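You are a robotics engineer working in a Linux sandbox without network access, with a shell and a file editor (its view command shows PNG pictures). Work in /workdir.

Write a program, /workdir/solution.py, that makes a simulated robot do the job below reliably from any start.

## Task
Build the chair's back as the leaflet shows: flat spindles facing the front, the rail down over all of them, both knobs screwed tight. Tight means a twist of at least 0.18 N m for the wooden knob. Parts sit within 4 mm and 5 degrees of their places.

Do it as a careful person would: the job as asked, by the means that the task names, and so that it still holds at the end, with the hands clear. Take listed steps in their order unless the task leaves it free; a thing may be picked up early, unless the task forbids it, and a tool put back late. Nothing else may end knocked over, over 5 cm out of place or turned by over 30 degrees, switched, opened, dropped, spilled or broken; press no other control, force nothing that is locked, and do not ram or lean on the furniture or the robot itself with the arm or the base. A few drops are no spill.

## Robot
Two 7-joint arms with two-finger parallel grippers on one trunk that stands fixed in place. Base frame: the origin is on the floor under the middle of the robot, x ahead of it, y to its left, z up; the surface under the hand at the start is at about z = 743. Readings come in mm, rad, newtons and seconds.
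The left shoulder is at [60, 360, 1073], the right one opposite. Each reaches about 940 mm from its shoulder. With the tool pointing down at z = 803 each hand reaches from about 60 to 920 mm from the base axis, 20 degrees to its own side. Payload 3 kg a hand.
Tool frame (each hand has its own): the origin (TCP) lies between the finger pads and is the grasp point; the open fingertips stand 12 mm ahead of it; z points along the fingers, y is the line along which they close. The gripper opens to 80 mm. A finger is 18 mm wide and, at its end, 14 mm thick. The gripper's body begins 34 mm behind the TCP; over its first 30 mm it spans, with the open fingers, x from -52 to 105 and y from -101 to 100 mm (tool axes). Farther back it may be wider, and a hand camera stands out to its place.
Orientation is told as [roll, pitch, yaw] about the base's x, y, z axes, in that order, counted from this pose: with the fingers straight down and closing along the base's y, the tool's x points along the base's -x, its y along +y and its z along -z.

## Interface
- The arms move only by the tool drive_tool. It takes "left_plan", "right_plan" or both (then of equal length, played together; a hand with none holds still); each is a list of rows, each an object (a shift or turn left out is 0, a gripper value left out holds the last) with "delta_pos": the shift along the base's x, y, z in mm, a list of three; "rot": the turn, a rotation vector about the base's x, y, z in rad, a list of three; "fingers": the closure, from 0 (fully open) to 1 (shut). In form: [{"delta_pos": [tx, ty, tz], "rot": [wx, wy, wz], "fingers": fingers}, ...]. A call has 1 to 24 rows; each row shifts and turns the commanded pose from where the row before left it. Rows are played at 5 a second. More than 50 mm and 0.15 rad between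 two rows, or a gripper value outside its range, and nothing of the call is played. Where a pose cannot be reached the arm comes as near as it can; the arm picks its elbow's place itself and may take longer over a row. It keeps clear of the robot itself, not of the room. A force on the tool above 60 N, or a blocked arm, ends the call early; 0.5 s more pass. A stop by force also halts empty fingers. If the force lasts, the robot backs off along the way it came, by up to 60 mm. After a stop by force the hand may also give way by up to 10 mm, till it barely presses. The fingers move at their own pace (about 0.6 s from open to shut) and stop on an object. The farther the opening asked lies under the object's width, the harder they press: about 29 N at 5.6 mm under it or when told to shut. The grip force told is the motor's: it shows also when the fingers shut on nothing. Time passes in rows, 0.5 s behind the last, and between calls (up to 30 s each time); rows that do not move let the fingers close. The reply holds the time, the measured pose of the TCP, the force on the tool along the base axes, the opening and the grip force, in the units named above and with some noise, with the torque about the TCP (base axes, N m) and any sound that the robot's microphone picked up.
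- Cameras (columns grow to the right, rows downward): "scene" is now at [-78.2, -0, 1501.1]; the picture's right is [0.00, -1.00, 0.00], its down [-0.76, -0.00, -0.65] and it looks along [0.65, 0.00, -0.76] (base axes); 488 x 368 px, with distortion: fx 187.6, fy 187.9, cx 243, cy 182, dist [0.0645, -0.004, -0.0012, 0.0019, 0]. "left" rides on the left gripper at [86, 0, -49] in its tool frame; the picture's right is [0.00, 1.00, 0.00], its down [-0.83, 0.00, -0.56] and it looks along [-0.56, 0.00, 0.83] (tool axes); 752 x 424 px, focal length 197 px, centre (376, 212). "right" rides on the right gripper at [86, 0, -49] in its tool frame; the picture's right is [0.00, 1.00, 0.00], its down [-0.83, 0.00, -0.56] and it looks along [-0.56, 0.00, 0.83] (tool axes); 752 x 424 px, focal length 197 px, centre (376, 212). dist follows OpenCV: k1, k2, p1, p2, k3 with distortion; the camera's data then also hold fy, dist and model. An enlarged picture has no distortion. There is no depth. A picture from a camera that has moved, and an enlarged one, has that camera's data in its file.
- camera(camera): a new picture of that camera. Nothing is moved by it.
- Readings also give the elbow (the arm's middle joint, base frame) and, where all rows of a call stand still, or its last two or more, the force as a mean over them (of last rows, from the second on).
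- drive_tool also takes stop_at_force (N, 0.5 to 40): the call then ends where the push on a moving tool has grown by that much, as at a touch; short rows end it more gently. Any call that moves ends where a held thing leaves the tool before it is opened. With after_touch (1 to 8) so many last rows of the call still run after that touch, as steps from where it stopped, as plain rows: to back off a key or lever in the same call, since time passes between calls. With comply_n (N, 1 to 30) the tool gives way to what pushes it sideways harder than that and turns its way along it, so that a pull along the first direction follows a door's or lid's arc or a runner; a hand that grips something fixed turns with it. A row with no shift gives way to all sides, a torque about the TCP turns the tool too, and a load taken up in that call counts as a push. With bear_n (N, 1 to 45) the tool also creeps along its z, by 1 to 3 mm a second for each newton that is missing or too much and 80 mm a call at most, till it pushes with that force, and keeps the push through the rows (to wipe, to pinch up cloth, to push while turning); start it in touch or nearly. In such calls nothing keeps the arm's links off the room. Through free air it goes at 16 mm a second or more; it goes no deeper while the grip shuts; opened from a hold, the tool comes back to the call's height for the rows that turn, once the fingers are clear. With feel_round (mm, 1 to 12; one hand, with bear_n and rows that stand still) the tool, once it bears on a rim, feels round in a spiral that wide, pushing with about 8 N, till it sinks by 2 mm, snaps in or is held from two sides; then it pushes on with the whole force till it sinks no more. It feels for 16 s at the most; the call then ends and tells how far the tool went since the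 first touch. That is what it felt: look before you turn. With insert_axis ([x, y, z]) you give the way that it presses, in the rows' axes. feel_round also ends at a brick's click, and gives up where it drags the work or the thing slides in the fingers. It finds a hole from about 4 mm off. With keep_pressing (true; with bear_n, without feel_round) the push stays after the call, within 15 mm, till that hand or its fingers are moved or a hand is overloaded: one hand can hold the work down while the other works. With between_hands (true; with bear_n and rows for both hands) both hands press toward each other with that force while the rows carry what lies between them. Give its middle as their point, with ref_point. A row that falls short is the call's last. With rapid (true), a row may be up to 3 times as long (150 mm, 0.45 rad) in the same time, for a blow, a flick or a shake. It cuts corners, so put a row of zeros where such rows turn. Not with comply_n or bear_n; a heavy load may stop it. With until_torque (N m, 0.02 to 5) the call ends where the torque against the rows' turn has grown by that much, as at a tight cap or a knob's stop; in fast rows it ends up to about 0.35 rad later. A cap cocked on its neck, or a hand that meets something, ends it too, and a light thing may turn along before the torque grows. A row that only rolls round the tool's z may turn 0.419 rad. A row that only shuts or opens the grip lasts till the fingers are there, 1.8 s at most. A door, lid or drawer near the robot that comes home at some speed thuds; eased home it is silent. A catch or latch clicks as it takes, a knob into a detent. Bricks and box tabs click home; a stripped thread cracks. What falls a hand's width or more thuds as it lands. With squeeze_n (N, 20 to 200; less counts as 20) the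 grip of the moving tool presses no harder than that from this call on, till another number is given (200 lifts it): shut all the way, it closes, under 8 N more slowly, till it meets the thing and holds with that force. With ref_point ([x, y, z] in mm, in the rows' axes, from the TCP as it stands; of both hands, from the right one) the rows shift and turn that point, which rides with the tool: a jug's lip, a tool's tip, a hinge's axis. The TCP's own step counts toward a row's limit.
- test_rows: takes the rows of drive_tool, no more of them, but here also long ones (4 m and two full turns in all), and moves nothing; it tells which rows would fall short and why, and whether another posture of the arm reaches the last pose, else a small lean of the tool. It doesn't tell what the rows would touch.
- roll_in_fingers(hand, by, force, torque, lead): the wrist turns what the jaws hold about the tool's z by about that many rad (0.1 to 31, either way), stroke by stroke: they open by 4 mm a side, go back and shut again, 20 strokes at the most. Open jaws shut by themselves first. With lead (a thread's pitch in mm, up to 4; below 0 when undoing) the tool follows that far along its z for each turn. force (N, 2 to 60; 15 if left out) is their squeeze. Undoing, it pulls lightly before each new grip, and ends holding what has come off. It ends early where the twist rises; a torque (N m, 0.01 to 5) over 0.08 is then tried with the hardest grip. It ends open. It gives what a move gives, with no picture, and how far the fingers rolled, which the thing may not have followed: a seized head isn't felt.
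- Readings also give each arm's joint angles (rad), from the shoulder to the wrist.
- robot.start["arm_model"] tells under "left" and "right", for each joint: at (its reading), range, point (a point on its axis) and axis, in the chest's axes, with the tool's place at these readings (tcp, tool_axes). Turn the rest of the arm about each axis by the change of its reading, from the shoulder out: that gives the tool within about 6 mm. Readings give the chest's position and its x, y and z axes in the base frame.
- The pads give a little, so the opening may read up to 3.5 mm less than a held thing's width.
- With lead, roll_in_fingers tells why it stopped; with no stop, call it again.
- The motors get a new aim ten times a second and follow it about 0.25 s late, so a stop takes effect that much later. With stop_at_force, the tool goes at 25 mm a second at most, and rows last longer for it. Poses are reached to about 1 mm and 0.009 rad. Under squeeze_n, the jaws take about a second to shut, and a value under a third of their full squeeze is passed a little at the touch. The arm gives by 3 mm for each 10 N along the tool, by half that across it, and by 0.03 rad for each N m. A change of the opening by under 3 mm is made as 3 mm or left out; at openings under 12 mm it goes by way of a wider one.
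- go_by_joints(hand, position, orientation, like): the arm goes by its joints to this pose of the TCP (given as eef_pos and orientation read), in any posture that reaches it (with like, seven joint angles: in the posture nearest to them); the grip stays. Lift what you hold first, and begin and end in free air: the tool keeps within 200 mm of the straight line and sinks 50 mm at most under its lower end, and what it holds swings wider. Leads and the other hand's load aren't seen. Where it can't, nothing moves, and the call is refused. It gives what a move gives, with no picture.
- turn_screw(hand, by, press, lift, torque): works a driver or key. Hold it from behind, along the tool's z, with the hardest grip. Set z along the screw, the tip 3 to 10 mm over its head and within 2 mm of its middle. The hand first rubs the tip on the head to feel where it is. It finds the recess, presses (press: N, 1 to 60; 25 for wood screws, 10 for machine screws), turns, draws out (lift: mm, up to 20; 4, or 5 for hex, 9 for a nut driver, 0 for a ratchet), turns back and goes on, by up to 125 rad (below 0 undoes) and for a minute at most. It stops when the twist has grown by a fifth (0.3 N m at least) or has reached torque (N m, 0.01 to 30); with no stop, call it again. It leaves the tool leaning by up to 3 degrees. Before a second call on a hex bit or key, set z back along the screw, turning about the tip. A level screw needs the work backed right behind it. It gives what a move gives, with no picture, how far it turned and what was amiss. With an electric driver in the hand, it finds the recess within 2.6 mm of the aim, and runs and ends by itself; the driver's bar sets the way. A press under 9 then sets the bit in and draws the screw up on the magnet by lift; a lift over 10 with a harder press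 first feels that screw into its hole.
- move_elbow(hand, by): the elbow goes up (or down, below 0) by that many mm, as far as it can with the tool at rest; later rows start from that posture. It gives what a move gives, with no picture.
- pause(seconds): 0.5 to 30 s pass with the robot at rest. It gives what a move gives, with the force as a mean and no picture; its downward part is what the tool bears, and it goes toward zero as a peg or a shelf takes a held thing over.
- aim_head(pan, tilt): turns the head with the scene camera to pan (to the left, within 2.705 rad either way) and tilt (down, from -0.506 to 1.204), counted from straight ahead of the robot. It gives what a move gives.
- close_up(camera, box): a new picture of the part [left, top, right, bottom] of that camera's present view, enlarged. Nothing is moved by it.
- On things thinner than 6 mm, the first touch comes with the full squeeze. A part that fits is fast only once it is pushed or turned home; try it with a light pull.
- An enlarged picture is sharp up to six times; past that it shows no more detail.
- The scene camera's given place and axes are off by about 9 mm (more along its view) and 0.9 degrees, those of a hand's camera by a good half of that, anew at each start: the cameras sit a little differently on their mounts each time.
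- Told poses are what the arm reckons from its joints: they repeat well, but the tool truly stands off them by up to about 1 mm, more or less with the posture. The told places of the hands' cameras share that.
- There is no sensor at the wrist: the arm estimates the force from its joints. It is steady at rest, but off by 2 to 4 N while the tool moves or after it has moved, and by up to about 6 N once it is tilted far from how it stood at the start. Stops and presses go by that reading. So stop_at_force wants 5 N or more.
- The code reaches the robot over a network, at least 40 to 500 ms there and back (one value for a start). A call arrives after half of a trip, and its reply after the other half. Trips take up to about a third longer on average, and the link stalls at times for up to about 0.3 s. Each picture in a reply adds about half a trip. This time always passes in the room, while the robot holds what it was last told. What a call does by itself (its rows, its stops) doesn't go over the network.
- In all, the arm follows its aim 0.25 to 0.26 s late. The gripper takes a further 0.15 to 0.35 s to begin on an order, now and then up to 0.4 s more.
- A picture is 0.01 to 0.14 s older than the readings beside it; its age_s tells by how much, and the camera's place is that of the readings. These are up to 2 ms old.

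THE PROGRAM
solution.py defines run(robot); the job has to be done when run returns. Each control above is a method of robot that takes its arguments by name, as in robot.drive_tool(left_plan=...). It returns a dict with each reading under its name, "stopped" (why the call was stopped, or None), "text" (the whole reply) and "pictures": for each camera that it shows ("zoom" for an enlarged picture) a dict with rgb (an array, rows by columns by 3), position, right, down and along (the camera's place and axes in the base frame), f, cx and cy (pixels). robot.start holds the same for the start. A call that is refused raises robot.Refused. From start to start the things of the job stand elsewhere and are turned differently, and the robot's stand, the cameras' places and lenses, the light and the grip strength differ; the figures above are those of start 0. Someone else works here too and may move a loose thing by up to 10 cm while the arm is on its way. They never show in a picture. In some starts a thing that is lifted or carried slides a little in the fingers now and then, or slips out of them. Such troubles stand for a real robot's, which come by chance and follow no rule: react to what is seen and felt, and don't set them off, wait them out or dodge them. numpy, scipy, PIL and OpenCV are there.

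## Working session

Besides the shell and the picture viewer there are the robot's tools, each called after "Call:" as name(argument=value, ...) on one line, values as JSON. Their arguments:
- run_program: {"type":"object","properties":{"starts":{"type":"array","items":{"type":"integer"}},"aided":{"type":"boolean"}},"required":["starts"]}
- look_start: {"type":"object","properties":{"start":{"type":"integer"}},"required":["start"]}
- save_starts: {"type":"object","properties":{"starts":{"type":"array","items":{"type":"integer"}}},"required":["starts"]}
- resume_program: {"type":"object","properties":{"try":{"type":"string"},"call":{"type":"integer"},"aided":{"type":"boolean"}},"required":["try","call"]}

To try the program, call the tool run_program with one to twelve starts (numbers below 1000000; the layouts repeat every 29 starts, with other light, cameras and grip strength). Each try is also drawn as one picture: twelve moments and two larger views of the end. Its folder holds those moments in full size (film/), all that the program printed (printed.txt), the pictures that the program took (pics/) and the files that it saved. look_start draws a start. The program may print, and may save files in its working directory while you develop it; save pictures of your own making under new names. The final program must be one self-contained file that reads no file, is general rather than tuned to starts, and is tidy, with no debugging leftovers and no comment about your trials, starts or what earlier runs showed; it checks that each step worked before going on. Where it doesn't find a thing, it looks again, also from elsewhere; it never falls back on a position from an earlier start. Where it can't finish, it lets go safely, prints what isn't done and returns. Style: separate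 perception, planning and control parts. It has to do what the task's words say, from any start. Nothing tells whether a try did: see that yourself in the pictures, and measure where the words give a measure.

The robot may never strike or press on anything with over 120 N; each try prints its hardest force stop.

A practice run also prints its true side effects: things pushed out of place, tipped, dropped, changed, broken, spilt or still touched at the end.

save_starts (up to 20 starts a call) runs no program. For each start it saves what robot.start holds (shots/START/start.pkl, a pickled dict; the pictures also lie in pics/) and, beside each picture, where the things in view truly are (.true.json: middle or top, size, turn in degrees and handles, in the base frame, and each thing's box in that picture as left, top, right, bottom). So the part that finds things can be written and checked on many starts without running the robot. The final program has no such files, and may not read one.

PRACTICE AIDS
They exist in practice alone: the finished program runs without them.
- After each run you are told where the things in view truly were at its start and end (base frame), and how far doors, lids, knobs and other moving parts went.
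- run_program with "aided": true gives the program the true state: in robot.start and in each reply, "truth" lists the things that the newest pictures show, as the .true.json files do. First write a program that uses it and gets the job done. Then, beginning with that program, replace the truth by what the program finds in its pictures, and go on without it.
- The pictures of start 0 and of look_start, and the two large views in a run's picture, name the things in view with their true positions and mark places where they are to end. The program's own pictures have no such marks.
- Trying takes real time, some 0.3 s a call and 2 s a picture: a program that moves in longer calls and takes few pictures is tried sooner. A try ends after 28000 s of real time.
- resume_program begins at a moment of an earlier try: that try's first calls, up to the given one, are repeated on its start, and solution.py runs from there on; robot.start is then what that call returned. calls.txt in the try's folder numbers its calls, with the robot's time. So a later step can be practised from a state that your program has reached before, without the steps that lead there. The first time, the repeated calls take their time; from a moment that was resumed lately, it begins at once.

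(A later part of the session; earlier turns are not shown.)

```bash
cd /workdir && cat src/e2_hands.py src/f_job.py
```

```text
class Hands:
    """The skills of the two hands: going, taking, handing over, putting and screwing."""

    IDLE = mirrored(420, 600, 1230, -1.1, 0.4)
    FREE_TWIST, FIRM_TWIST = 0.07, 1.7 * TIGHT_TWIST  # what a loose knob reads at most, and a surely tight one at least

    def __init__(self, rig, world, eyes):
        self.rig, self.world, self.eyes = rig, world, eyes

    def other(self, arm):
        return self.rig.arms[OTHER[arm.name]]

    def play(self, paths, openings=None, **options):
        """Drives the arms and makes sure that they still hold what they held; gives why it stopped, or None."""
        stopped = self.rig.drive(paths, openings, **options)
        for arm in self.rig.arms.values():
            if arm.held and arm.opening < 3:
                lost, arm.held = arm.held, None
                self.world.forget(lost)
                raise Trouble(f"the {NAMES[lost.kind]} has slipped out of the {arm.name} hand")
        return stopped

    def slide(self, arm, goal, **options):
        return self.play({arm: path_through(arm.aim, [], goal)}, **options)

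    def set_fingers(self, arm, opening):
        self.play({arm: [arm.aim]}, {arm: opening})

    def ease_in(self, arm, goal):
        """Goes the last stretch to a pose, ready to stop at a touch; tells whether it got there.

        The force is only an estimate, so a first light stop is not believed."""
        if self.slide(arm, goal, stop_at_force=10) and gap_between(arm.pose, goal)[0] > 3:
            self.slide(arm, goal, stop_at_force=16)
        return gap_between(arm.pose, goal)[0] < 4

    def right_elbow(self, arm):
        """Undoes the drift of an elbow to the side, for which the hand rises if it lacks room."""
        pose = arm.aim
        plan = arm.elbow_lean > 0.3 and Planner(self.world, self.rig.arms).pilot(arm).righting(pose, arm.joints)
        if plan and np.abs(plan[1] - arm.joints).max() > 0.25:
            if not is_near(plan[0], pose, 1, 0.01) and self.slide(arm, plan[0]):
                raise Trouble("a move was stopped")
            self.rig.take_posture(arm, plan[1])
            if not is_near(arm.aim, pose, 1, 0.01):
                self.slide(arm, pose)

    def go(self, goals, opening=0):
        """Takes one arm, or both at once, to goals on paths that touch nothing."""
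        planner = Planner(self.world, self.rig.arms)
        paths = {arm: planner.route(arm, goal, opening, len(goals) == 1) for arm, goal in goals.items()}
        if not all(paths.values()):
            for arm in goals:
                self.right_elbow(arm)
            raise Trouble("there is no free path")
        stopped = self.play(paths, {arm: opening for arm in goals if opening and not arm.held})
        blocked = [arm for arm in goals if arm.force[2] > 12 and not is_near(arm.pose, goals[arm], 3, 0.03)]
        for arm in blocked:
            self.slide(arm, raised(arm.pose, 50))
        if stopped or blocked:
            raise Trouble("a move was stopped")
        for arm, goal in goals.items():
            self.right_elbow(arm)
            if not is_near(arm.pose, goal, 4, 0.03) and is_near(arm.pose, goal, 20, 0.15):
                self.slide(arm, goal)
            if not is_near(arm.pose, goal, 6, 0.05):
                raise Trouble("a move fell short")

    def rest(self, arm):
        """Takes an empty hand out of the way, to where its camera looks at the chair from the side."""
        if not is_near(arm.aim, self.IDLE[arm.name], 10, 0.1):
            self.go({arm: self.IDLE[arm.name]}, 80)

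    def close_on(self, arm, thing, grasp, back):
        """Goes in to a grasp from the offset `back`, shuts the fingers, and checks that the thing is between them."""
        goal = grasp.tool_to_take(thing)
        start, near = shift(back) @ goal, shift(32 * unit(back)) @ goal
        approach = path_through(arm.aim, [], start) + path_through(start, [], near)
        pilot = Planner(self.world, self.rig.arms).pilot(arm)
        if pilot.posture_after(approach + path_through(near, [], goal), arm.joints) is None:
            raise Trouble(f"the {arm.name} arm has no room to take the {NAMES[thing.kind]}")
        if not self.play({arm: approach}) and self.ease_in(arm, goal):
            self.set_fingers(arm, 0)
            if max(4, grasp.width - 6) < arm.opening < grasp.width + 4:
                arm.hold(thing, grasp)
                return
            self.set_fingers(arm, grasp.opening)
        self.slide(arm, start)
        raise Trouble(f"the {arm.name} hand has missed the {NAMES[thing.kind]}")

    def take(self, arm, thing, grasp):
        """Picks a thing up, unless a close look shows it in its place, or so far off that it needs a new plan."""
        self.rest(self.other(arm))
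        expected = replace(thing)
        self.go({arm: raised(grasp.tool_to_take(thing), rise_over(thing))}, grasp.opening)
        if not self.eyes.look_at(arm, thing):
            raise Trouble(f"the {NAMES[thing.kind]} is not where it was")
        if self.world.sits_right(thing):
            thing.state = "fitted"
        elif thing.kind == expected.kind and is_near(thing.pose, expected.pose, 8, 0.25):
            self.close_on(arm, thing, grasp, rise_over(thing) * EZ)
            self.slide(arm, raised(arm.aim, 65 if thing.kind == "rail" else 45))

    def hand_over(self, giver, target):
        """Passes a spindle to the other hand, which takes it by the tenon."""
        taker, spindle, hold = self.other(giver), giver.held, target.next_hold
        self.rest(taker)
        self.go({giver: giver.grasp.tool_at(target.pose)})
        self.eyes.locate_in_hand(giver, [self.rig.photograph(name, spindle.points, 30) for name in HANDS])
        self.go({taker: hold.tool_at(spindle.pose @ shift(55 * EZ))}, hold.opening)
        if not self.eyes.locate_in_hand(giver, [self.rig.photograph(name, spindle.points, 20) for name in HANDS]):
            raise Trouble("the spindle does not show in the hand")
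        self.close_on(taker, spindle, hold, 55 * spindle.pose[:3, 2])
        giver.held = None
        self.set_fingers(giver, 45)
        self.slide(giver, giver.aim @ shift(-60 * EZ))

    def lower(self, arm, target):
        """Lowers a held thing from where it hovers until it bears; tells whether it has found its way down."""
        thing, goal = arm.held, arm.grasp.tool_at(target.pose)
        enough = goal[2, 3] + {"rail": 5.0, "knob": 3.5}.get(thing.kind, 14.0)
        self.slide(arm, raised(goal, target.depth + 7))
        goal = shift((target.pose - thing.pose)[:3, 3] * (1, 1, 0)) @ goal
        descent = path_through(arm.aim, [goal[:3, 3] + (target.depth + 4) * EZ], raised(goal, -4))
        if self.play({arm: descent}, stop_at_force=12) and arm.position[2] > enough:
            self.slide(arm, descent[-1], stop_at_force=12)
        if arm.position[2] > enough and thing.kind not in SPINDLES and target.state != "loose":
            self.play({arm: [arm.aim] * 3}, bear_n=8, feel_round=3, insert_axis=[0.0, 0.0, -1.0])
        return arm.position[2] < enough

    def put(self, arm, target):
        """Brings a held thing to its target, lets go of it there, and looks whether it stays.

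        If it has slid far in the fingers, it is kept for a new plan."""
        thing, planned = arm.held, arm.grasp.tool_at(target.pose)
        self.rest(self.other(arm))
        for attempt in range(4):
            hover = target.lookout(thing.kind, arm.grasp)
            self.go({arm: hover})
            if not self.eyes.line_up(arm, target, attempt > 0):
                raise Trouble(f"the {NAMES[thing.kind]} or its place does not show")
            if not is_near(arm.grasp.tool_at(target.pose), planned, 12, 0.12):
                return
            if is_near(target.lookout(thing.kind, arm.grasp), hover, 5, 0.06):
                if self.lower(arm, target):
                    break
                self.slide(arm, raised(arm.aim, hover[2, 3] - arm.aim[2, 3]), stop_at_force=30)
        else:
            raise Trouble(f"the {NAMES[thing.kind]} does not go down")
        arm.held = None
        thing.pose, thing.state, thing.base, thing.place = target.pose, target.state, target.base, target.place
        self.set_fingers(arm, arm.grasp.opening)
        self.slide(arm, raised(arm.aim, rise_over(thing)))
        if not self.eyes.look_at(arm, thing):
            raise Trouble(f"the {NAMES[thing.kind]} has not stayed where it was put")
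        if thing.state == "fitted" and not self.world.sits_right(thing):
            thing.state = "standing"

    def drag(self, arm, pose, offset):
        """Takes the seat by the tenon of a post and slides it over the table."""
        seat = self.world.seat
        local = inverse(seat.pose) @ pose
        self.rest(self.other(arm))
        self.go({arm: raised(pose, 50)}, 40)
        if not self.eyes.look_at(arm, seat):
            raise Trouble("the seat is not where it was")
        pose = seat.pose @ local
        self.slide(arm, raised(pose, 45))
        if self.ease_in(arm, pose):
            self.set_fingers(arm, 0)
            self.slide(arm, shift(offset) @ pose, stop_at_force=25)
            self.set_fingers(arm, 40)
        self.slide(arm, raised(arm.aim, 70))

    def set_down(self, arm):
        """Lowers a held thing straight down until it bears, and lets go of it."""
        start = arm.aim
        self.slide(arm, raised(start, self.world.table - arm.held.points[:, 2].min()), stop_at_force=8)
        self.world.forget(arm.held)
        arm.held = None
        self.set_fingers(arm, arm.grasp.opening)
        self.slide(arm, start)

    def stroke(self, arm, middle, sweep, pace, **options):
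        """Grips a knob and turns it clockwise by `pace` a row; gives how far it went and the twist held at the end."""
        def angle():
            return bearing((arm.aim @ inverse(middle))[:3, 0])

        fastest = 0.38 if tilt_of(middle @ FINGERS_DOWN) < 0.1 else 0.14
        self.play({arm: sweeping(middle, angle(), sweep, fastest)}, rapid=True)
        self.set_fingers(arm, 0)
        gripped = arm.opening > 24
        turning = sweeping(raised(middle, -THREAD_PITCH), sweep, -sweep, min(pace, fastest))
        self.play({arm: turning}, rapid=True, **options)
        loaded = arm.torque[2]
        self.set_fingers(arm, 42)
        if not gripped:
            raise Trouble("the knob is not between the fingers")
        return sweep - angle(), loaded - arm.torque[2]

    def nip(self, arm, middle, sweeps):
        """Turns a knob on in a few short strokes, unless it is firm sooner; gives the twist that it holds."""
        twists = [0.0]
        for sweep in sweeps:
            twists.append(self.stroke(arm, middle, sweep, sweep / 2)[1])
            surest = max(np.mean(twists[-2:]), twists[-1] - 2 * self.FREE_TWIST)
            if surest > self.FIRM_TWIST:
                return surest
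        return np.mean(twists[2:])

    def nip_up(self, plan, middle):
        """Tightens a knob that seems to have come down on the rail; gives the twist that it holds.

        Slick pads creep on a knob before it feels firm. They drive it harder in longer, brisker strokes,
        and harder still with the knob deep between the fingers."""
        arm = plan.arm
        twist = self.nip(arm, middle, (0.08, 0.08, 0.15, 0.27, 0.27, 0.27))
        if self.FREE_TWIST / 2 < twist < self.FIRM_TWIST and plan.astride is not None:
            way = sweeping(middle, 0.0, plan.astride, 0.14)
            self.play({arm: way}, rapid=True)
            if self.ease_in(arm, raised(way[-1], -8.5)):
                twist = max(twist, self.nip(arm, raised(way[-1], -8.5), [0.1] * 5))
            self.slide(arm, way[-1])
        return twist

    def run_down(self, plan, middle, travel):
        """Turns a knob down its thread; tells whether it ends tight.

        The last turn is slow, since a stop from speed jolts the chair and with it the spindles."""
        sweep, advance, lead = plan.sweep, 0.0, THREAD_PITCH / (2 * np.pi)
        while advance < travel + 3 * THREAD_PITCH:
            pose = raised(middle, -min(advance, travel))
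            pace = 0.38 if advance + 2 * sweep * lead < travel - THREAD_PITCH else 0.055
            angle, twist = self.stroke(plan.arm, pose, sweep, pace, until_torque=0.3 + 0.25 * pace)
            advance += lead * (angle if angle > sweep else 2.0)
            if angle < 2 * sweep - 0.05 or twist > self.FIRM_TWIST or advance > travel + THREAD_PITCH / 2:
                enough = self.FREE_TWIST if advance > travel + THREAD_PITCH else self.FIRM_TWIST
                if self.nip_up(plan, pose) > enough:
                    return True
        return False

    def screw(self, knob, plan):
        """Screws a knob tight, and looks whether it is down on the rail."""
        arm = plan.arm
        self.rest(self.other(arm))
        self.go({arm: raised(plan.middle, 45)}, 42)
        if not self.eyes.look_at(arm, knob):
            raise Trouble("the knob is not on its stud")
        middle = shift(carry(knob.pose, KNOB_GRIP * EZ) - plan.middle[:3, 3]) @ plan.middle
        height = knob.pose[2, 3] - self.world.seat.pose[2, 3] - KNOB_SEAT
        travel = THREAD_LENGTH if height > THREAD_LENGTH - 2 else max(0.0, height - 1)
        tight = self.ease_in(arm, middle) and self.run_down(plan, middle, travel)
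        self.slide(arm, raised(arm.aim, 50))
        knob.pose, knob.state = raised(knob.pose, -travel), "tight"
        if not (self.eyes.look_at(arm, knob) and self.world.sits_right(knob) and tight):
            knob.state = "fitted"
            raise Trouble("the knob has not come tight")
# ======================================================================================
# The job
# ======================================================================================


class Job:
    """Does the leaflet's steps in their order, one move of one part at a time."""

    LOOKOUTS = [mirrored(440, 320, 1250, 0.0), mirrored(640, 420, 1240, -0.5), mirrored(520, 170, 1240, 0.9)]
    MOST_STEPS, MOST_TROUBLES = 120, 20

    def __init__(self, robot):
        self.rig, self.world = Rig(robot), World()
        self.arms = self.rig.arms
        self.eyes = Eyes(self.rig, self.world)
        self.hands = Hands(self.rig, self.world, self.eyes)
        self.unsure, self.flats_checked = True, False

    def go_both(self, poses):
        self.hands.go({self.arms[name]: pose for name, pose in poses.items()}, 80)

    def find_bearings(self):
        """Finds the seat, and calibrates the cameras on it from several sides."""
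        for lookout in self.LOOKOUTS:
            self.go_both(lookout)
            views = self.eyes.overview(["scene", *HANDS], 1)
            seat = find_seat(views, TABLE_HEIGHT)
            if seat:
                break
        else:
            raise Trouble("the seat does not show")
        for poses in calibration_poses(seat.pose[:3, 3]):
            self.go_both(poses)
            views += [self.rig.photograph(name, carry(seat.pose, HOLES), 30) for name in HANDS]
        self.go_both(Hands.IDLE)
        if not self.eyes.calibrate(seat, views):
            raise Trouble("the views of the seat do not agree")

    def look_around(self):
        """Takes stock of the table, from more places as long as a part is missing.

        A hand that holds a part stays where it is, low over the table; then only the seat is looked for."""
        empty = [name for name, arm in self.arms.items() if not arm.held]
        for name in empty:
            self.hands.rest(self.arms[name])
        views = self.eyes.overview(["scene", *empty])
        self.unsure = not self.eyes.follow_seat(views)
        for lookout in self.LOOKOUTS * (len(empty) == len(HANDS)):
            self.go_both(lookout)
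            views += self.eyes.overview(HANDS)
            self.unsure = not self.eyes.follow_seat(views)
            if not self.unsure:
                self.eyes.take_stock(views)
                if not self.world.missing():
                    break
        if self.unsure:
            raise Trouble("the seat does not show")

    def advance(self, kind):
        """Does the next move toward getting a part of this kind to its place."""
        held = [arm.held for arm in self.arms.values() if arm.held]
        things = held or self.world.every(kind, "loose", "standing")
        if not things:
            raise Trouble(f"a {NAMES[kind]} does not show")
        planner = Planner(self.world, self.arms)
        transfer = planner.next_transfer(things) or held and planner.setting_aside(held[0])
        drag = not held and kind != "knob" and planner.making_room(things, transfer)
        if drag:
            self.unsure = True
            self.hands.drag(drag.arm, drag.pose, drag.offset)
            return
        if not transfer:
            raise Trouble(f"there is no way to move the {NAMES[things[0].kind]}")
        arm, grasp, target = transfer.arm, transfer.grasp, transfer.target
        pose = grasp.tool_at(target.pose) if held else grasp.tool_to_take(transfer.thing)
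        try:
            if not held:
                self.hands.take(arm, transfer.thing, grasp)
            elif target.next_hold:
                self.hands.hand_over(arm, target)
            else:
                self.hands.put(arm, target)
                self.unsure = kind == "rail" and not arm.held
        except Trouble:
            arm.missed.append(pose)
            raise

    def doubt_flats(self):
        """Has the flat spindles looked at once more, since they cannot be turned once the rail is on."""
        for flat in self.world.every("flat", "fitted"):
            flat.state = "standing"
        self.flats_checked = True

    def tighten(self, knob):
        plan = Planner(self.world, self.arms).screwing(knob)
        if not plan:
            raise Trouble("neither hand can turn the knob")
        self.hands.screw(knob, plan)
        self.unsure = True

    def step(self):
        """Does what is next; tells whether anything was left to do."""
        if self.world.seat is None:
            self.find_bearings()
        elif self.unsure:
            self.look_around()
        elif self.world.next_kind() == "rail" and self.world.every("rail") and not self.flats_checked:
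            self.doubt_flats()
        elif self.world.every("knob", "fitted"):
            self.tighten(self.world.every("knob", "fitted")[0])
        elif self.world.next_kind():
            self.advance(self.world.next_kind())
        else:
            return False
        return True

    def build(self):
        troubles = []
        for _ in range(self.MOST_STEPS):
            try:
                if not self.step():
                    return
            except Trouble as trouble:
                print(f"Looking again: {trouble}.")
                self.unsure = True
                self.flats_checked = bool(self.world.every("rail", "held", "standing", "fitted"))
                troubles.append(str(trouble))
                if len(troubles) > self.MOST_TROUBLES or troubles[-5:] == troubles[-1:] * 5:
                    return

    def wind_up(self):
        """Puts down what the hands still hold, takes them clear, and says what is not done."""
        for arm in sorted(self.arms.values(), key=lambda arm: not arm.held):
            with suppress(Trouble):
                if arm.held:
                    self.look_around()
                    aside = Planner(self.world, self.arms).setting_aside(arm.held)
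                    if aside:
                        self.hands.put(arm, aside.target)
            with suppress(Trouble):
                if arm.held:
                    self.hands.set_down(arm)
            with suppress(Trouble):
                self.hands.rest(arm)
        left = {kind: count - len(self.world.every(kind, "tight" if kind == "knob" else "fitted"))
                for kind, count in PARTS.items()}
        undone = [f"{count} x {NAMES[kind]}" for kind, count in left.items() if count > 0]
        print(f"Not done: {', '.join(undone)}." if undone else "The chair's back is built.")


def run(robot):
    job = Job(robot)
    try:
        job.build()
    finally:
        job.wind_up()
```

```bash
cd /workdir && cat src/e1_rig.py src/d2_route.py; cat dev/test_drop.py dev/hooks.py dev/mk.py dev/ds.py
```

```text
# ======================================================================================
# Control
# ======================================================================================


class Trouble(Exception):
    """A step did not come out as planned; the job looks again and tries anew."""


class Arm:
    """What is known of one arm: its readings, the pose it was told, and what it holds."""

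    def __init__(self, name, start):
        self.name = name
        chest = shift(start["chest position"])
        chest[:3, :3] = Rotation.from_matrix(np.array(start["chest axes"]).T).as_matrix()
        self.kinematics = Kinematics(start["arm_model"][name], chest)
        self.held, self.grasp = None, None
        self.missed = []
        self.read(start)
        self.aim = self.pose

    def read(self, reply):
        attitude = Rotation.from_euler("xyz", reply[f"{self.name}_orientation"]).as_rotvec()
        self.pose = shift(reply[f"{self.name}_eef_pos"]) @ turn(attitude) @ FINGERS_DOWN
        self.joints = np.array(reply[f"{self.name}_joint angles"], float)
        self.opening = reply[f"{self.name}_opening"]
        self.force = np.array(reply[f"{self.name}_wrist_force"], float)
        self.torque = np.array(reply[f"{self.name}_torque"], float)
        if self.held is not None:
            self.held.pose = self.pose @ self.grip

    def expect(self, aim):
        """Notes the pose that the arm was told, or the measured one if it stays off that with nothing in its way."""
        give = 0.3 * max(0.0, np.linalg.norm(self.force) - 3)
        self.aim = aim if is_near(aim, self.pose, 2.2 + give, 0.018) else self.pose

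    def hold(self, thing, grasp):
        self.held, self.grasp = thing, replace(grasp, cost=0.0)
        thing.pose, thing.state, thing.base, thing.place = self.pose @ self.grip, "held", None, None

    @property
    def grip(self):
        return self.grasp.grip

    @property
    def position(self):
        return self.pose[:3, 3]

    @property
    def elbow_lean(self):
        return abs(self.joints[2])

    def boxes(self):
        """Rounded boxes around the forearm, the hand and its camera."""
        balls = [(shift(ball[:3]), np.zeros(3), ball[3]) for ball in self.kinematics.balls(self.joints)]
        return balls + moved_boxes(self.pose, hand_boxes(self.opening) + [CAMERA_BOX])


class Rig:
    """The robot's controls and cameras, in terms of poses and views."""

    MAX_ROWS, MAX_ZOOM = 24, 6.0

    def __init__(self, robot):
        self.robot = robot
        self.arms = {name: Arm(name, robot.start) for name in HANDS}
        self.lenses = robot.start["pictures"]
        self.seats = {name: inverse(self.arms[name].pose) @ told_pose(self.lenses[name]) for name in HANDS}
        self.mounts = {name: np.eye(4) for name in self.lenses}

    def call(self, control, **arguments):
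        try:
            reply = getattr(self.robot, control)(**arguments)
        except self.robot.Refused as refusal:
            raise Trouble(f"{control} was refused: {refusal}") from None
        for arm in self.arms.values():
            if f"{arm.name}_eef_pos" in reply:
                arm.read(reply)
        return reply

    def drive(self, paths, openings=None, **options):
        """Plays a list of tool poses for each arm in `paths`; gives why it stopped, or None."""
        count = max(len(poses) for poses in paths.values())
        for first in range(0, count, self.MAX_ROWS):
            plans, aims = {}, {}
            for arm, poses in paths.items():
                rows, aim = [], arm.aim
                for i in range(first, min(count, first + self.MAX_ROWS)):
                    pose = poses[min(i, len(poses) - 1)]
                    rows.append({"delta_pos": (pose[:3, 3] - aim[:3, 3]).tolist(),
                                 "rot": rotvec_of(pose @ inverse(aim)).tolist()})
                    aim = pose
                if openings and arm in openings:
                    rows[0]["fingers"] = float(np.clip(1 - openings[arm] / 80, 0, 1))
                plans[f"{arm.name}_plan"], aims[arm] = rows, aim
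            stopped = self.call("drive_tool", **plans, **options)["stopped"]
            for arm, aim in aims.items():
                arm.expect(arm.pose if stopped or "bear_n" in options else aim)
            if stopped:
                return stopped
        return None

    def take_posture(self, arm, joints):
        """Brings an arm into another posture, while the tool ends where it is."""
        orientation = Rotation.from_matrix((arm.aim @ FINGERS_DOWN)[:3, :3]).as_euler("xyz")
        with suppress(Trouble):
            self.call("go_by_joints", hand=arm.name, position=arm.aim[:3, 3].tolist(),
                      orientation=orientation.tolist(), like=joints.tolist())
        arm.expect(arm.aim)

    def camera_at(self, name):
        lens = self.lenses[name]
        told = self.arms[name].pose @ self.seats[name] if name in HANDS else told_pose(lens)
        return View(name, told, lens["f"], (lens["cx"], lens["cy"]), lens["rgb"], self.mounts[name])

    def photograph(self, name, points, margin=10.0, tiles=1):
        """A view of the given points and `margin` mm around them, as sharp as so many pictures allow."""
        camera = self.camera_at(name)
        points = np.reshape(points, (-1, 3))
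        pixels = camera.project(points)
        border = (1.3 * margin * camera.focal / np.maximum(camera.depth(points), 40.0))[:, None]
        return self.photograph_box(name, (pixels - border).min(0), (pixels + border).max(0), tiles)

    def photograph_box(self, name, low, high, tiles):
        size = np.array(self.lenses[name]["rgb"].shape[1::-1], float)
        low = np.clip(low, 0, size - 1)
        high = np.clip(high, low + 1, size)

        def zoom_of(grid):
            return max(1.0, min(self.MAX_ZOOM, *(size / ((high - low) / grid + 4))))

        grids = [np.array(g) for g in itertools.product(range(1, tiles + 1), repeat=2) if g[0] * g[1] <= tiles]
        grid = max(grids, key=lambda g: zoom_of(g) * 0.9 ** g.prod())
        tile = np.minimum(np.ceil(size / zoom_of(grid)), size)
        span = np.minimum(np.maximum(high - low, tile), size)
        first = np.clip((low + high - span) / 2, 0, size - span)
        pictures = []
        for index in itertools.product(*map(range, grid)):
            corner = np.floor(first + np.array(index) * (span - tile) / np.maximum(grid - 1, 1))
            part = [int(n) for n in (*corner, *(corner + tile))]
            pictures.append(self.call("close_up", camera=name, box=part)["pictures"]["zoom"])
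        blinds = [part for arm in self.arms.values()
                  for part in (moved_boxes(arm.pose, hand_boxes(arm.opening)) if arm.name == name else arm.boxes())]
        return View(name, told_pose(pictures[-1]), *stitch(pictures), self.mounts[name], blinds)


def tool_pose(position, yaw, pitch=0.0, roll=0.0):
    """The tool heading along `yaw`; a positive pitch swings the fingers forward from straight down."""
    return upright(position, yaw) @ turn([roll, -pitch, 0.0]) @ FINGERS_DOWN


def mirrored(x, y, z, yaw, pitch=0.0):
    """A pose of the left hand, and its mirror image for the right hand."""
    return {name: tool_pose((x, side * y, z), side * yaw, pitch) for name, side in SIDE.items()}


def path_through(start, vias, goal, laps=0, step=44.0, swing=0.135, sink=13.0):
    """Poses along straight legs, one for each row. The tool turns evenly on the longest leg, and sinks slowly."""
    (yaw0, lean0), (yaw1, lean1) = yaw_and_lean(start @ FINGERS_DOWN), yaw_and_lean(goal @ FINGERS_DOWN)
    yaw = wrap(yaw1 - yaw0) + 2 * np.pi * laps

    def attitude(share):
        return turn((yaw0 + share * yaw) * EZ) @ turn(lean0 + share * (lean1 - lean0)) @ FINGERS_DOWN

    rate = max(gap_between(attitude(t), attitude(t + 0.05))[1] / 0.05 for t in (0.0, 0.5, 0.95))
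    stops = np.array([start[:3, 3], *vias, goal[:3, 3]])
    legs = np.diff(stops, axis=0)
    turning = int(np.argmax(np.linalg.norm(legs[:, :2], axis=1)))
    poses = []
    for i, leg in enumerate(legs):
        count = int(np.ceil(max(np.linalg.norm(leg) / step, -leg[2] / sink, rate / swing * (i == turning), 1e-3)))
        for t in np.arange(1, count + 1) / count:
            poses.append(shift(stops[i] + t * leg) @ attitude(t if i == turning else float(i > turning)))
        if i < len(legs) - 1:
            poses.append(poses[-1])
    return poses


def sweeping(pose, first, last, step):
    """Poses, one for each row, that turn the tool about the vertical through it from one angle to another."""
    angles = np.linspace(first, last, int(abs(last - first) / step) + 2)[1:]
    return [upright(pose[:3, 3], angle) @ shift(-pose[:3, 3]) @ pose for angle in angles]


class Router:
    """Finds poses and paths on which one arm, with what it holds, touches nothing."""

    def __init__(self, kinematics, obstacles, opening, load=None):
        self.kinematics, self.obstacles = kinematics, obstacles
        self.body = np.vstack([PALM_BALLS, finger_balls(opening)] + ([] if load is None else [load]))
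        self.strains = {}

    def hand_clearance(self, pose, enough=40.0):
        return self.obstacles.clearance(moved_balls(pose, self.body), enough)

    def arm_clearance(self, joints):
        return self.obstacles.clearance(self.kinematics.balls(joints))

    def postures(self, pose):
        """The postures, with the elbow upright, in which the arm can stand at a pose."""
        chain = self.kinematics
        if not chain.might_reach(pose):
            return []
        found = []
        for laps in self.laps(chain.tool, chain.rest, pose):
            joints = chain.follow(path_through(chain.tool, [], pose, laps, 200.0, 0.5, 200.0), chain.rest, 1.0)
            if joints is not None and self.arm_clearance(joints[-1]) > 0:
                found.append(joints[-1])
        return found

    def strain(self, pose):
        """How awkward a pose is for the arm: 0 at ease, 1 or more at a limit or near a thing, infinite out of reach."""
        key = tuple(np.rint(pose[:3] * (50, 50, 50, 0.5)).ravel())
        if key not in self.strains:
            self.strains[key] = min((self.kinematics.strain(joints) + max(0.0, 2 - self.arm_clearance(joints) / 12)
                                     for joints in self.postures(pose)), default=np.inf)
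        return self.strains[key]

    def strain_above(self, pose, height):
        """The strain of going straight down to a pose from a height above it."""
        strain = self.strain(pose)
        return strain if strain == np.inf else max(strain, self.strain(raised(pose, height)))

    def laps(self, start, joints, goal):
        """Whole turns to add to the shortest turn so that the last joint may stay in its range."""
        chain = self.kinematics
        yaw = wrap(yaw_and_lean(goal @ FINGERS_DOWN)[0] - yaw_and_lean(start @ FINGERS_DOWN)[0])
        sweep = wrap(bearing(goal[:3, 3] - chain.shoulder) - bearing(start[:3, 3] - chain.shoulder))
        middle, half = (chain.high[6] + chain.low[6]) / 2, (chain.high[6] - chain.low[6]) / 2
        off = {laps: abs(joints[6] + np.sign(chain.axes[6, 2]) * (yaw + 2 * np.pi * laps - sweep) - middle)
               for laps in (0, -1, 1)}
        return [laps for laps in sorted(off, key=off.get) if off[laps] < half + 0.3]

    def is_free(self, start, poses, margin):
        """Whether the hand keeps its distance on a path; near both ends it may be as close as it is there."""
        ends = [(pose, min(self.hand_clearance(pose), margin) - 2.5) for pose in (start, poses[-1])]
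        for i in sorted(range(len(poses)), key=lambda i: (i % 4, i)):
            needed = min(margin, *(base + 0.15 * np.linalg.norm(poses[i][:3, 3] - end[:3, 3]) for end, base in ends))
            if self.hand_clearance(poses[i]) < needed:
                return False
        return True

    def posture_after(self, poses, joints):
        """The joint angles at the end of a path; None if the arm cannot follow it, or would touch something."""
        postures = self.kinematics.follow(poses, joints)
        least = min(0.0, self.arm_clearance(joints) - 3)
        return postures[-1] if postures and min(map(self.arm_clearance, postures)) > least else None

    def detours(self, position, other):
        """Via points near one end of a move: none, to the sides, and above it."""
        inward = unit((self.kinematics.shoulder - position) * (1, 1, 0))
        beyond = max(0.0, np.linalg.norm((self.kinematics.shoulder - position)[:2]) - 680)
        rises = sorted({40.0, 110.0, 220.0, 300.0, max(40.0, other[2] - position[2])})
        offsets = [rise * EZ for rise in rises] + list(ring(75.0, 12.0, 8))
        offsets += [rise * EZ + beyond * inward for rise in rises if beyond > 20]
        return [[]] + [[position + offset] for offset in offsets if position[2] + offset[2] < 1330]

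    def route(self, start, joints, goal, margin):
        """The shortest free path that the arm can follow, as poses for rows; None if there is none."""
        if self.hand_clearance(goal) < -1 or not self.postures(goal):
            return None
        a, b = start[:3, 3], goal[:3, 3]
        ways = [first + last for first in self.detours(a, b) for last in self.detours(b, a)]
        ways.sort(key=lambda vias: np.linalg.norm(np.diff([a, *vias, b], axis=0), axis=1).sum() + 30 * len(vias))
        for laps, vias in itertools.product(self.laps(start, joints, goal), ways):
            if self.is_free(start, path_through(start, vias, goal, laps, 14.0, 0.09), margin):
                poses = path_through(start, vias, goal, laps)
                if self.posture_after(poses, joints) is not None:
                    return poses
        return None

    def righting(self, pose, joints):
        """A pose at or above the given one where the arm has room to right its elbow, and the posture for that."""
        for spot in (raised(pose, rise) for rise in (0, 60, 150, 250, 350)):
            way = path_through(pose, [], spot, step=20.0)
            before = self.posture_after(way, joints)
            if before is None or not self.is_free(pose, way, 6.0):
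                break
            for after in self.postures(spot):
                postures = np.linspace(before, after, 11)
                tools = [self.kinematics.forward(posture)[0] for posture in postures]
                room = 5 + max(gap_between(tool, spot)[0] + 200 * gap_between(tool, spot)[1] for tool in tools) / 2
                free = all(self.hand_clearance(tool, room + 1) > room for tool in tools)
                if free and abs(after - before)[6] < np.pi and min(map(self.arm_clearance, postures)) > 0:
                    return spot, after
        return None


_drv=Rig.drive
def _drive(self,paths,openings=None,**k):
    if 'rng' not in _S:
        _S['rng']=np.random.default_rng(int(abs(self.lenses['scene']['f']*1000))); _S['todo']=list(_DROPS)
    for arm,P in paths.items():
        if arm.held and arm.held.kind in _S['todo'] and np.linalg.norm((P[-1]-arm.aim)[:2,3])>60 and not k and _S['rng'].random()<0.6:
            _S['todo'].remove(arm.held.kind); cut=max(1,int(_S['rng'].uniform(0,1.05)*len(P))); w=arm.opening
            _drv(self,{arm:P[:cut]}); _log('FORCED DROP',arm.held.kind,cut,len(P),_tp(arm.pose)); _drv(self,{arm:[arm.aim]},{arm:w+6}); _drv(self,{arm:[arm.aim]},{arm:0})
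            return _drv(self,{arm:P[cut:]}) if P[cut:] else None
    return _drv(self,paths,openings,**k)
Rig.drive=_drive
_DROPS=['flat','flat','round','round']
_S=dict(n=0,t=0,log=None,k=0)
def _log(*a):
    if not _S['log']: _S['log']=open('log.txt','w')
    print('%d %.0fs'%(_S['n'],_S['t']),*a,file=_S['log'],flush=True)
def _wrap(cls,name):
    def deco(f):
        old=getattr(cls,name); setattr(cls,name,lambda self,*a,**k:f(self,lambda:old(self,*a,**k),*a,**k))
    return deco
def _save(tag,o):
    _S['k']+=1; n='%s_%03d_%d.pk'%(tag,_S['n'],_S['k']); open(n,'wb').write(_dumps(o)); return n
@_wrap(Rig,'call')
def _(self,go,control,**k):
    _S['n']+=1; q0={h:a.joints for h,a in self.arms.items()}; r=go(); _S['t']=r.get('clock',_S['t']); _S['r']=r
    if r.get('truth'):
        T=' '.join('%s%d,%d:%s'%(x['name'][0],x['centre'][0],x['centre'][1],x['yaw']) for x in r['truth'] if x['name'] in('chair seat','flat spindle') or (x['name']=='wooden knob' and x['centre'][2]>900)).split()
        new=[x for x in T if x not in _S.setdefault('T',set())]; _S['T']|=set(T)
        if new: _log('      true',*new)
    if control=='go_by_joints': _log('     J',k['hand'][0],'j3 %.1f>%.1f'%(q0[k['hand']][2],self.arms[k['hand']].joints[2]),'z%.0f'%k['position'][2],(self.arms[k['hand']].position-k['position']).round(1).tolist(),r['stopped'] or '','LEANT' if 'leant' in r['text'] else '')
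    elif control!='close_up' and not (_S.get('q') and not r['stopped'] and 'heard' not in r['text']):
        o={x:y for x,y in k.items() if 'plan' not in x}; h=[x for x in HANDS if x+'_plan' in k or k.get('hand')==x]
        ex=[l for l in r['text'].split('\n') if l and not l.startswith(('left_','right_','clock','chest','head','left joints','right joints','stops so far'))]
        if o or r['stopped'] or ex or any(len(k.get(x+'_plan',''))==1 and 'fingers' in k[x+'_plan'][0] for x in h):
            _log('     .',*[x[:4] for x in o],*[('%s%s z%.1f o%s F%s T%s'%(x[0],_tp(self.arms[x].pose),self.arms[x].position[2],r[x+'_opening'],[round(f) for f in r[x+'_wrist_force']],r[x+'_torque'][2])).replace(', ',',') for x in h],' '.join(ex)[:150])
    return r
@_wrap(Rig,'drive')
def _(self,go,paths,*a,**k):
    r=go()
    for arm,P in paths.items():
        if not r and not k and arm.aim is arm.pose: _log('     resync',arm.name[0],_dd(P[-1],arm.pose))
    return r
@_wrap(Eyes,'locate')
def _(self,go,thing,views,*a):
    n=_save('loc',(thing,views,self.world)) if len(views)<3 else 'OV'; P=thing.pose; r=go(); _log('   locate',thing.kind,r,'%.2f/%d'%_S['fit'],_dd(P,thing.pose),n); return r
@_wrap(Eyes,'locate_in_hand')
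def _(self,go,arm,views):
    n=_save('hand',(arm.held,views,self.world,arm.pose)); P=arm.held.pose; r=go(); _log('   inhand',arm.held.kind,r,'%.2f/%d'%_S['fit'],_dd(P,arm.held.pose),len(views),n); return r
@_wrap(Eyes,'take_stock')
def _(self,go,views):
    n=_save('stock',(None,views,self.world)); t=time.process_time(); r=go(); _log('   stock',r,'missing',self.world.missing(),' '.join(t.kind[:2]+t.state[0]+str(t.place if t.place is not None else '') for t in self.world.things),n,'%.0fcpu'%(time.process_time()-t))
    _log('   ',*[t.kind[:2]+_pp(t.pose) for t in self.world.things if t.state=='loose']); return r
@_wrap(Eyes,'calibrate')
def _(self,go,seat,views):
    n=_save('cal',(seat,views,self.world)); r=go(); _log('   calibrate',r,_S.get('cal'),_pp(seat.pose),n); return r
_best,_cal=best,calibrate
def best(f):
    r=_best(f); _S['fit']=(r.match,r.count); return r
def calibrate(seat,s):
    r=_cal(seat,s); _S['cal']=(len(s),round(r[1],2)); return r
@_wrap(Hands,'take')
def _(self,go,arm,thing,grasp): _log('TAKE',arm.name,thing.kind,thing.state,thing.base and thing.base.kind,thing.place,_tp(grasp.tool_to_take(thing)),'at %.0f w %.1f'%(inverse(grasp.grip)[2,3],grasp.width)); return go()
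@_wrap(Hands,'put')
def _(self,go,arm,target):
    t=arm.held; _log('PUT',arm.name,t.kind,target.state,target.place,_tp(arm.grasp.tool_at(target.pose)),'%.1f'%arm.grasp.tool_at(target.pose)[2,3]); r=go(); _log('   ->',t.state,_pp(t.pose)); return r
@_wrap(Hands,'hand_over')
def _(self,go,arm,target): _log('HANDOVER',arm.name,_tp(arm.grasp.tool_at(target.pose)),_tp(target.next_hold.tool_at(target.pose))); return go()
@_wrap(Hands,'drag')
def _(self,go,arm,pose,offset): _log('DRAG',arm.name,_tp(pose),offset.round()); return go()
@_wrap(Hands,'screw')
def _(self,go,knob,p): _log('SCREW',p.arm.name,_tp(p.middle),p.sweep,p.astride); return go()
@_wrap(Hands,'stroke')
def _(self,go,arm,middle,*a,**k): _S['q']=1; r=go(); _S['q']=0; _log('   twist %.2f/%.2f'%r); return r
@_wrap(Eyes,'locate_stud')
def _(self,go,place,views):
    P=self.world.seat.pose; n=_save('stud',(Thing('stud',P@shift(POSTS[place])),views,self.world)); r=go(); _log('   stud',r,'%.2f/%d'%_S['fit'],_dd(P,self.world.seat.pose),n); return r
@_wrap(Eyes,'follow_seat')
def _(self,go,views):
    P=self.world.seat.pose; r=go(); _log('   follow',r,'%.2f/%d'%_S['fit'],_dd(P,self.world.seat.pose)); return r
@_wrap(Eyes,'is_there')
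def _(self,go,thing,views):
    r=go()
    if _S['fit'][0]<0.55: _log('   there',thing.kind,thing.place,r,'%.2f/%d'%_S['fit'])
    return r
@_wrap(Hands,'lower')
def _(self,go,arm,target):
    r=go(); _log('   lower',arm.held.kind,r,_dd(target.pose,arm.held.pose)); return r
@_wrap(Hands,'go')
def _(self,go,goals,*a):
    try: return go()
    except Trouble:
        for arm,g in goals.items(): _log('   go failed',arm.name,_tp(g),'at',_tp(arm.pose),arm.joints.round(2).tolist())
        raise
    finally:
        for arm in goals:
            if abs(arm.joints[2])>1.0: _log('   elbow',arm.name,arm.joints.round(2).tolist(),_S['r'].get(arm.name+'_elbow'))
@_wrap(Job,'step')
def _(self,go):
    r,self.rig.robot=self.rig.robot,None; L=self.rig.lenses; self.rig.lenses={k:{**v,'rgb':0*v['rgb']} for k,v in L.items()}
    open('state_%03d.pk'%_S['n'],'wb').write(zlib.compress(_dumps(self))); self.rig.robot=r
    try: return go()
    except Trouble as t: _log('TROUBLE',t); raise
def run(robot):
    t0=time.time()
    if _STATE:
        job=_loads(zlib.decompress(base64.b64decode(_STATE))); job.rig.robot=robot; _S['n']=_CALL
    else: job=Job(robot)
    try: (globals().get('_test') or Job.build)(job); job.wind_up()
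    except Exception: _log(traceback.format_exc()); print(traceback.format_exc()[-400:])
    _log('END',' '.join(t.kind[:2]+t.state[0] for t in job.world.things),'real %.0f cpu %.0f'%(time.time()-t0,time.process_time()))
"""mk.py final | mk.py dev [run call] [testfile]"""
import sys,glob,base64
s=''.join(open(f).read().rstrip('\n')+'\n\n\n' for f in sorted(glob.glob('/workdir/src/*.py'))).rstrip('\n')+'\n'
a=sys.argv[1:]
if a[0]=='dev':
    s+=open('/workdir/dev/pk.py').read()+open('/workdir/dev/hooks.py').read()
    if a[-1].endswith('.py'): s+=open(a.pop()).read()
    if len(a)>2: s+='_STATE=%r\n_CALL=%d\n'%(base64.b64encode(open('/workdir/runs/%s/state_%03d.pk'%(a[1],int(a[2])),'rb').read()),int(a[2]))
    else: s+='_STATE=None\n'
compile(s,'s','exec'); open('/workdir/solution.py','w').write(s); print(len(s.split('\n')),'lines')
import sys,glob,pickle,time
for f in sorted(glob.glob('/workdir/src/*.py')): exec(compile(open(f).read(),f,'exec'))
np.set_printoptions(suppress=True,precision=2,linewidth=200)
RUNS={int(d.split('start')[1]):d for d in glob.glob('/workdir/runs/01[01]_start*')}
def load(s,n,mount=np.eye(4)):
    d=pickle.load(open((RUNS[s] if s in RUNS else s)+'/'+n+'.pkl','rb'))
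    cam=d.get('camera') or ('scene' if 'scene' in n else 'left' if ('left' in n or n[:4] in('rail','knob')) else 'right')
    bl=d['blinds']
    if 'camera' not in d:
        F=d['told']@turn(0.596*EX); F[:3,3]=0
        bl=[box(carry(inverse(F),p).min(0),carry(inverse(F),p).max(0),0,F) for p in bl]
    v=View(cam,d['told'],d['focal'],d['centre'],cv2.imdecode(d['jpg'],1),mount[cam] if isinstance(mount,dict) else d.get('mount',mount),bl); v.d=d
    return v
def truth(s): return pickle.load(open(RUNS[s]+'/truth.pkl','rb'))
def hcat(ims):
    h=max(i.shape[0] for i in ims)
    return np.hstack([np.pad(i,((0,h-i.shape[0]),(0,2),(0,0))) for i in ims])
def vcat(ims):
    w=max(i.shape[1] for i in ims)
    return np.vstack([np.pad(i,((0,2),(0,w-i.shape[1]),(0,0))) for i in ims])
def show(im,n='a',w=None):
    if w and im.shape[1]>w: im=cv2.resize(im,None,fx=w/im.shape[1],fy=w/im.shape[1],interpolation=cv2.INTER_AREA)
    cv2.imwrite(f'/workdir/view/{n}.png',im[...,::-1] if im.ndim==3 else im)
def fitw(im,w): return cv2.resize(im,None,fx=w/im.shape[1],fy=w/im.shape[1],interpolation=cv2.INTER_AREA)
def grey(a,lo,hi): return np.repeat((np.clip((np.nan_to_num(a)-lo)/(hi-lo),0,1)*255).astype(np.uint8)[...,None],3,-1)
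def start(i): return pickle.load(open(f'/workdir/shots/{i}/start.pkl','rb'))
def true_things(tr):
    out=[]; leaf=None
    for x in tr:
        c=np.array(x['centre'],float); yaw=np.radians(x['yaw']); z0=x['foot_top_z'][0]; n=x['name']
        if n=='chair seat': out.append(Thing('seat',upright([*c[:2],z0+34],yaw)@shift(0,149.5,0)))
        elif n=='top rail': out.append(Thing('rail',upright([*c[:2],z0],yaw)@shift(0,27,0)))
        elif n=='wooden knob': out.append(Thing('knob',upright([*c[:2],z0],0)))
        elif n=='spindle block': out.append(Thing('block',upright([*c[:2],z0+35],yaw+(np.pi/2 if x['size'][0]<100 else 0))))
        elif 'spindle' in n:
            if x['tilt']<20: out.append(Thing(n.split()[0],upright([*c[:2],z0],yaw),'standing'))
            else: out.append(Thing(n.split()[0],upright(c,yaw)@turn(np.pi/2*EX)@shift(0,0,-94.5)))
        elif n=='leaflet': leaf=box(-np.array(x['size'])/2,np.array(x['size'])/2,0,upright(c,yaw))
    return out,leaf
def topview(th,leaf=None,sc=0.5,im=None,col=None):
    if im is None: im=np.full((int(1000*sc),int(1400*sc),3),255,np.uint8)
    px=lambda P:np.int32(np.c_[(700-P[:,1])*sc,(1150-P[:,0])*sc]*16)
    for t in th:
        for p in t.pieces(): cv2.polylines(im,[cv2.convexHull(px(p))],True,col or ((200,0,0) if t.state=='loose' and t.kind in('flat','round') else (0,0,0)),1,cv2.LINE_AA,4)
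    if leaf: cv2.polylines(im,[cv2.convexHull(px(carry(leaf[0],corners(-leaf[1],leaf[1]))))],True,(0,0,200),1,cv2.LINE_AA,4)
    for s in (1,-1): cv2.polylines(im,[px(ring(800,0,90)+(60,360*s,0))],True,(0,160,0),1,cv2.LINE_AA,4)
    return im

def draw(v,things,others=(),sc=1):
    im=np.ascontiguousarray(np.clip(v.rgb,0,255).astype(np.uint8))
    if sc!=1: im=cv2.resize(im,None,fx=sc,fy=sc,interpolation=cv2.INTER_CUBIC if sc>1 else cv2.INTER_AREA)
    for t in things:
        o=outline_of(t,v,others)
        if not o: continue
        off,cl=o.nearest_edges(3.5*o.tolerance()); ok=(cl>.22)&(abs(off)<1.3*o.tolerance())
        for p,k in zip((v.project(o.points)+.5)*sc-.5,ok): cv2.circle(im,tuple(int(x*16) for x in p),14,(0,255,0) if k else (255,0,255),-1,cv2.LINE_AA,4)
    return im if v.camera=='scene' else np.ascontiguousarray(im[::-1,::-1])
def boxfit(im,w,h):
    k=min(w/im.shape[1],h/im.shape[0]); return cv2.resize(im,None,fx=k,fy=k,interpolation=cv2.INTER_AREA)
def sheet(ims,cols,n='a'): show(vcat([hcat(ims[i:i+cols]) for i in range(0,len(ims),cols)]),n)
def pp(T): return np.r_[T[:3,3],np.degrees(yaw_and_lean(T)[0]),np.degrees(tilt_of(T))]
def rect(v,o,ex,ey,xs,ys):
    X,Y=np.meshgrid(xs,ys); return np.clip(read_at(v.rgb,v.project(o+X[...,None]*ex+Y[...,None]*ey)),0,255).astype(np.uint8)
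def gridded(v,o,ex,ey,xr,yr,st,g=10,gamma=1):
    xs=np.arange(xr[0],xr[1],st); ys=np.arange(yr[1],yr[0],-st)
    im=np.ascontiguousarray((255*(rect(v,o,ex,ey,xs,ys)/255)**gamma).astype(np.uint8)); ov=im.copy()
    X=range(int(np.ceil(xr[0]/g))*g,int(xr[1]),g); Y=range(int(np.ceil(yr[0]/g))*g,int(yr[1]),g)
    for x in X: ov[:,min(len(xs)-1,int(round((x-xr[0])/st)))]=(0,255,0)
    for y in Y: ov[min(len(ys)-1,int(round((yr[1]-y)/st)))]=(0,255,0)
    im=cv2.addWeighted(im,.75,ov,.25,0)
    for x in X: cv2.putText(im,str(x),(int((x-xr[0])/st),10),0,.35,(255,255,0))
    for y in Y: cv2.putText(im,str(y),(0,int((yr[1]-y)/st)),0,.35,(255,255,0))
    return im
exec(open('/workdir/dev/pk.py').read())
def rdir(r): return (glob.glob('/workdir/runs/'+r) or sorted(glob.glob('/workdir/runs/*_start'+r)))[-1]
def pk(r,n): return _loads(open(glob.glob(rdir(r)+'/*_*_'+str(n)+'.pk')[0] if not str(n).endswith('pk') else rdir(r)+'/'+n,'rb').read())
def state(r,n): return _loads(zlib.decompress(open(rdir(r)+'/state_%03d.pk'%n,'rb').read()))
```

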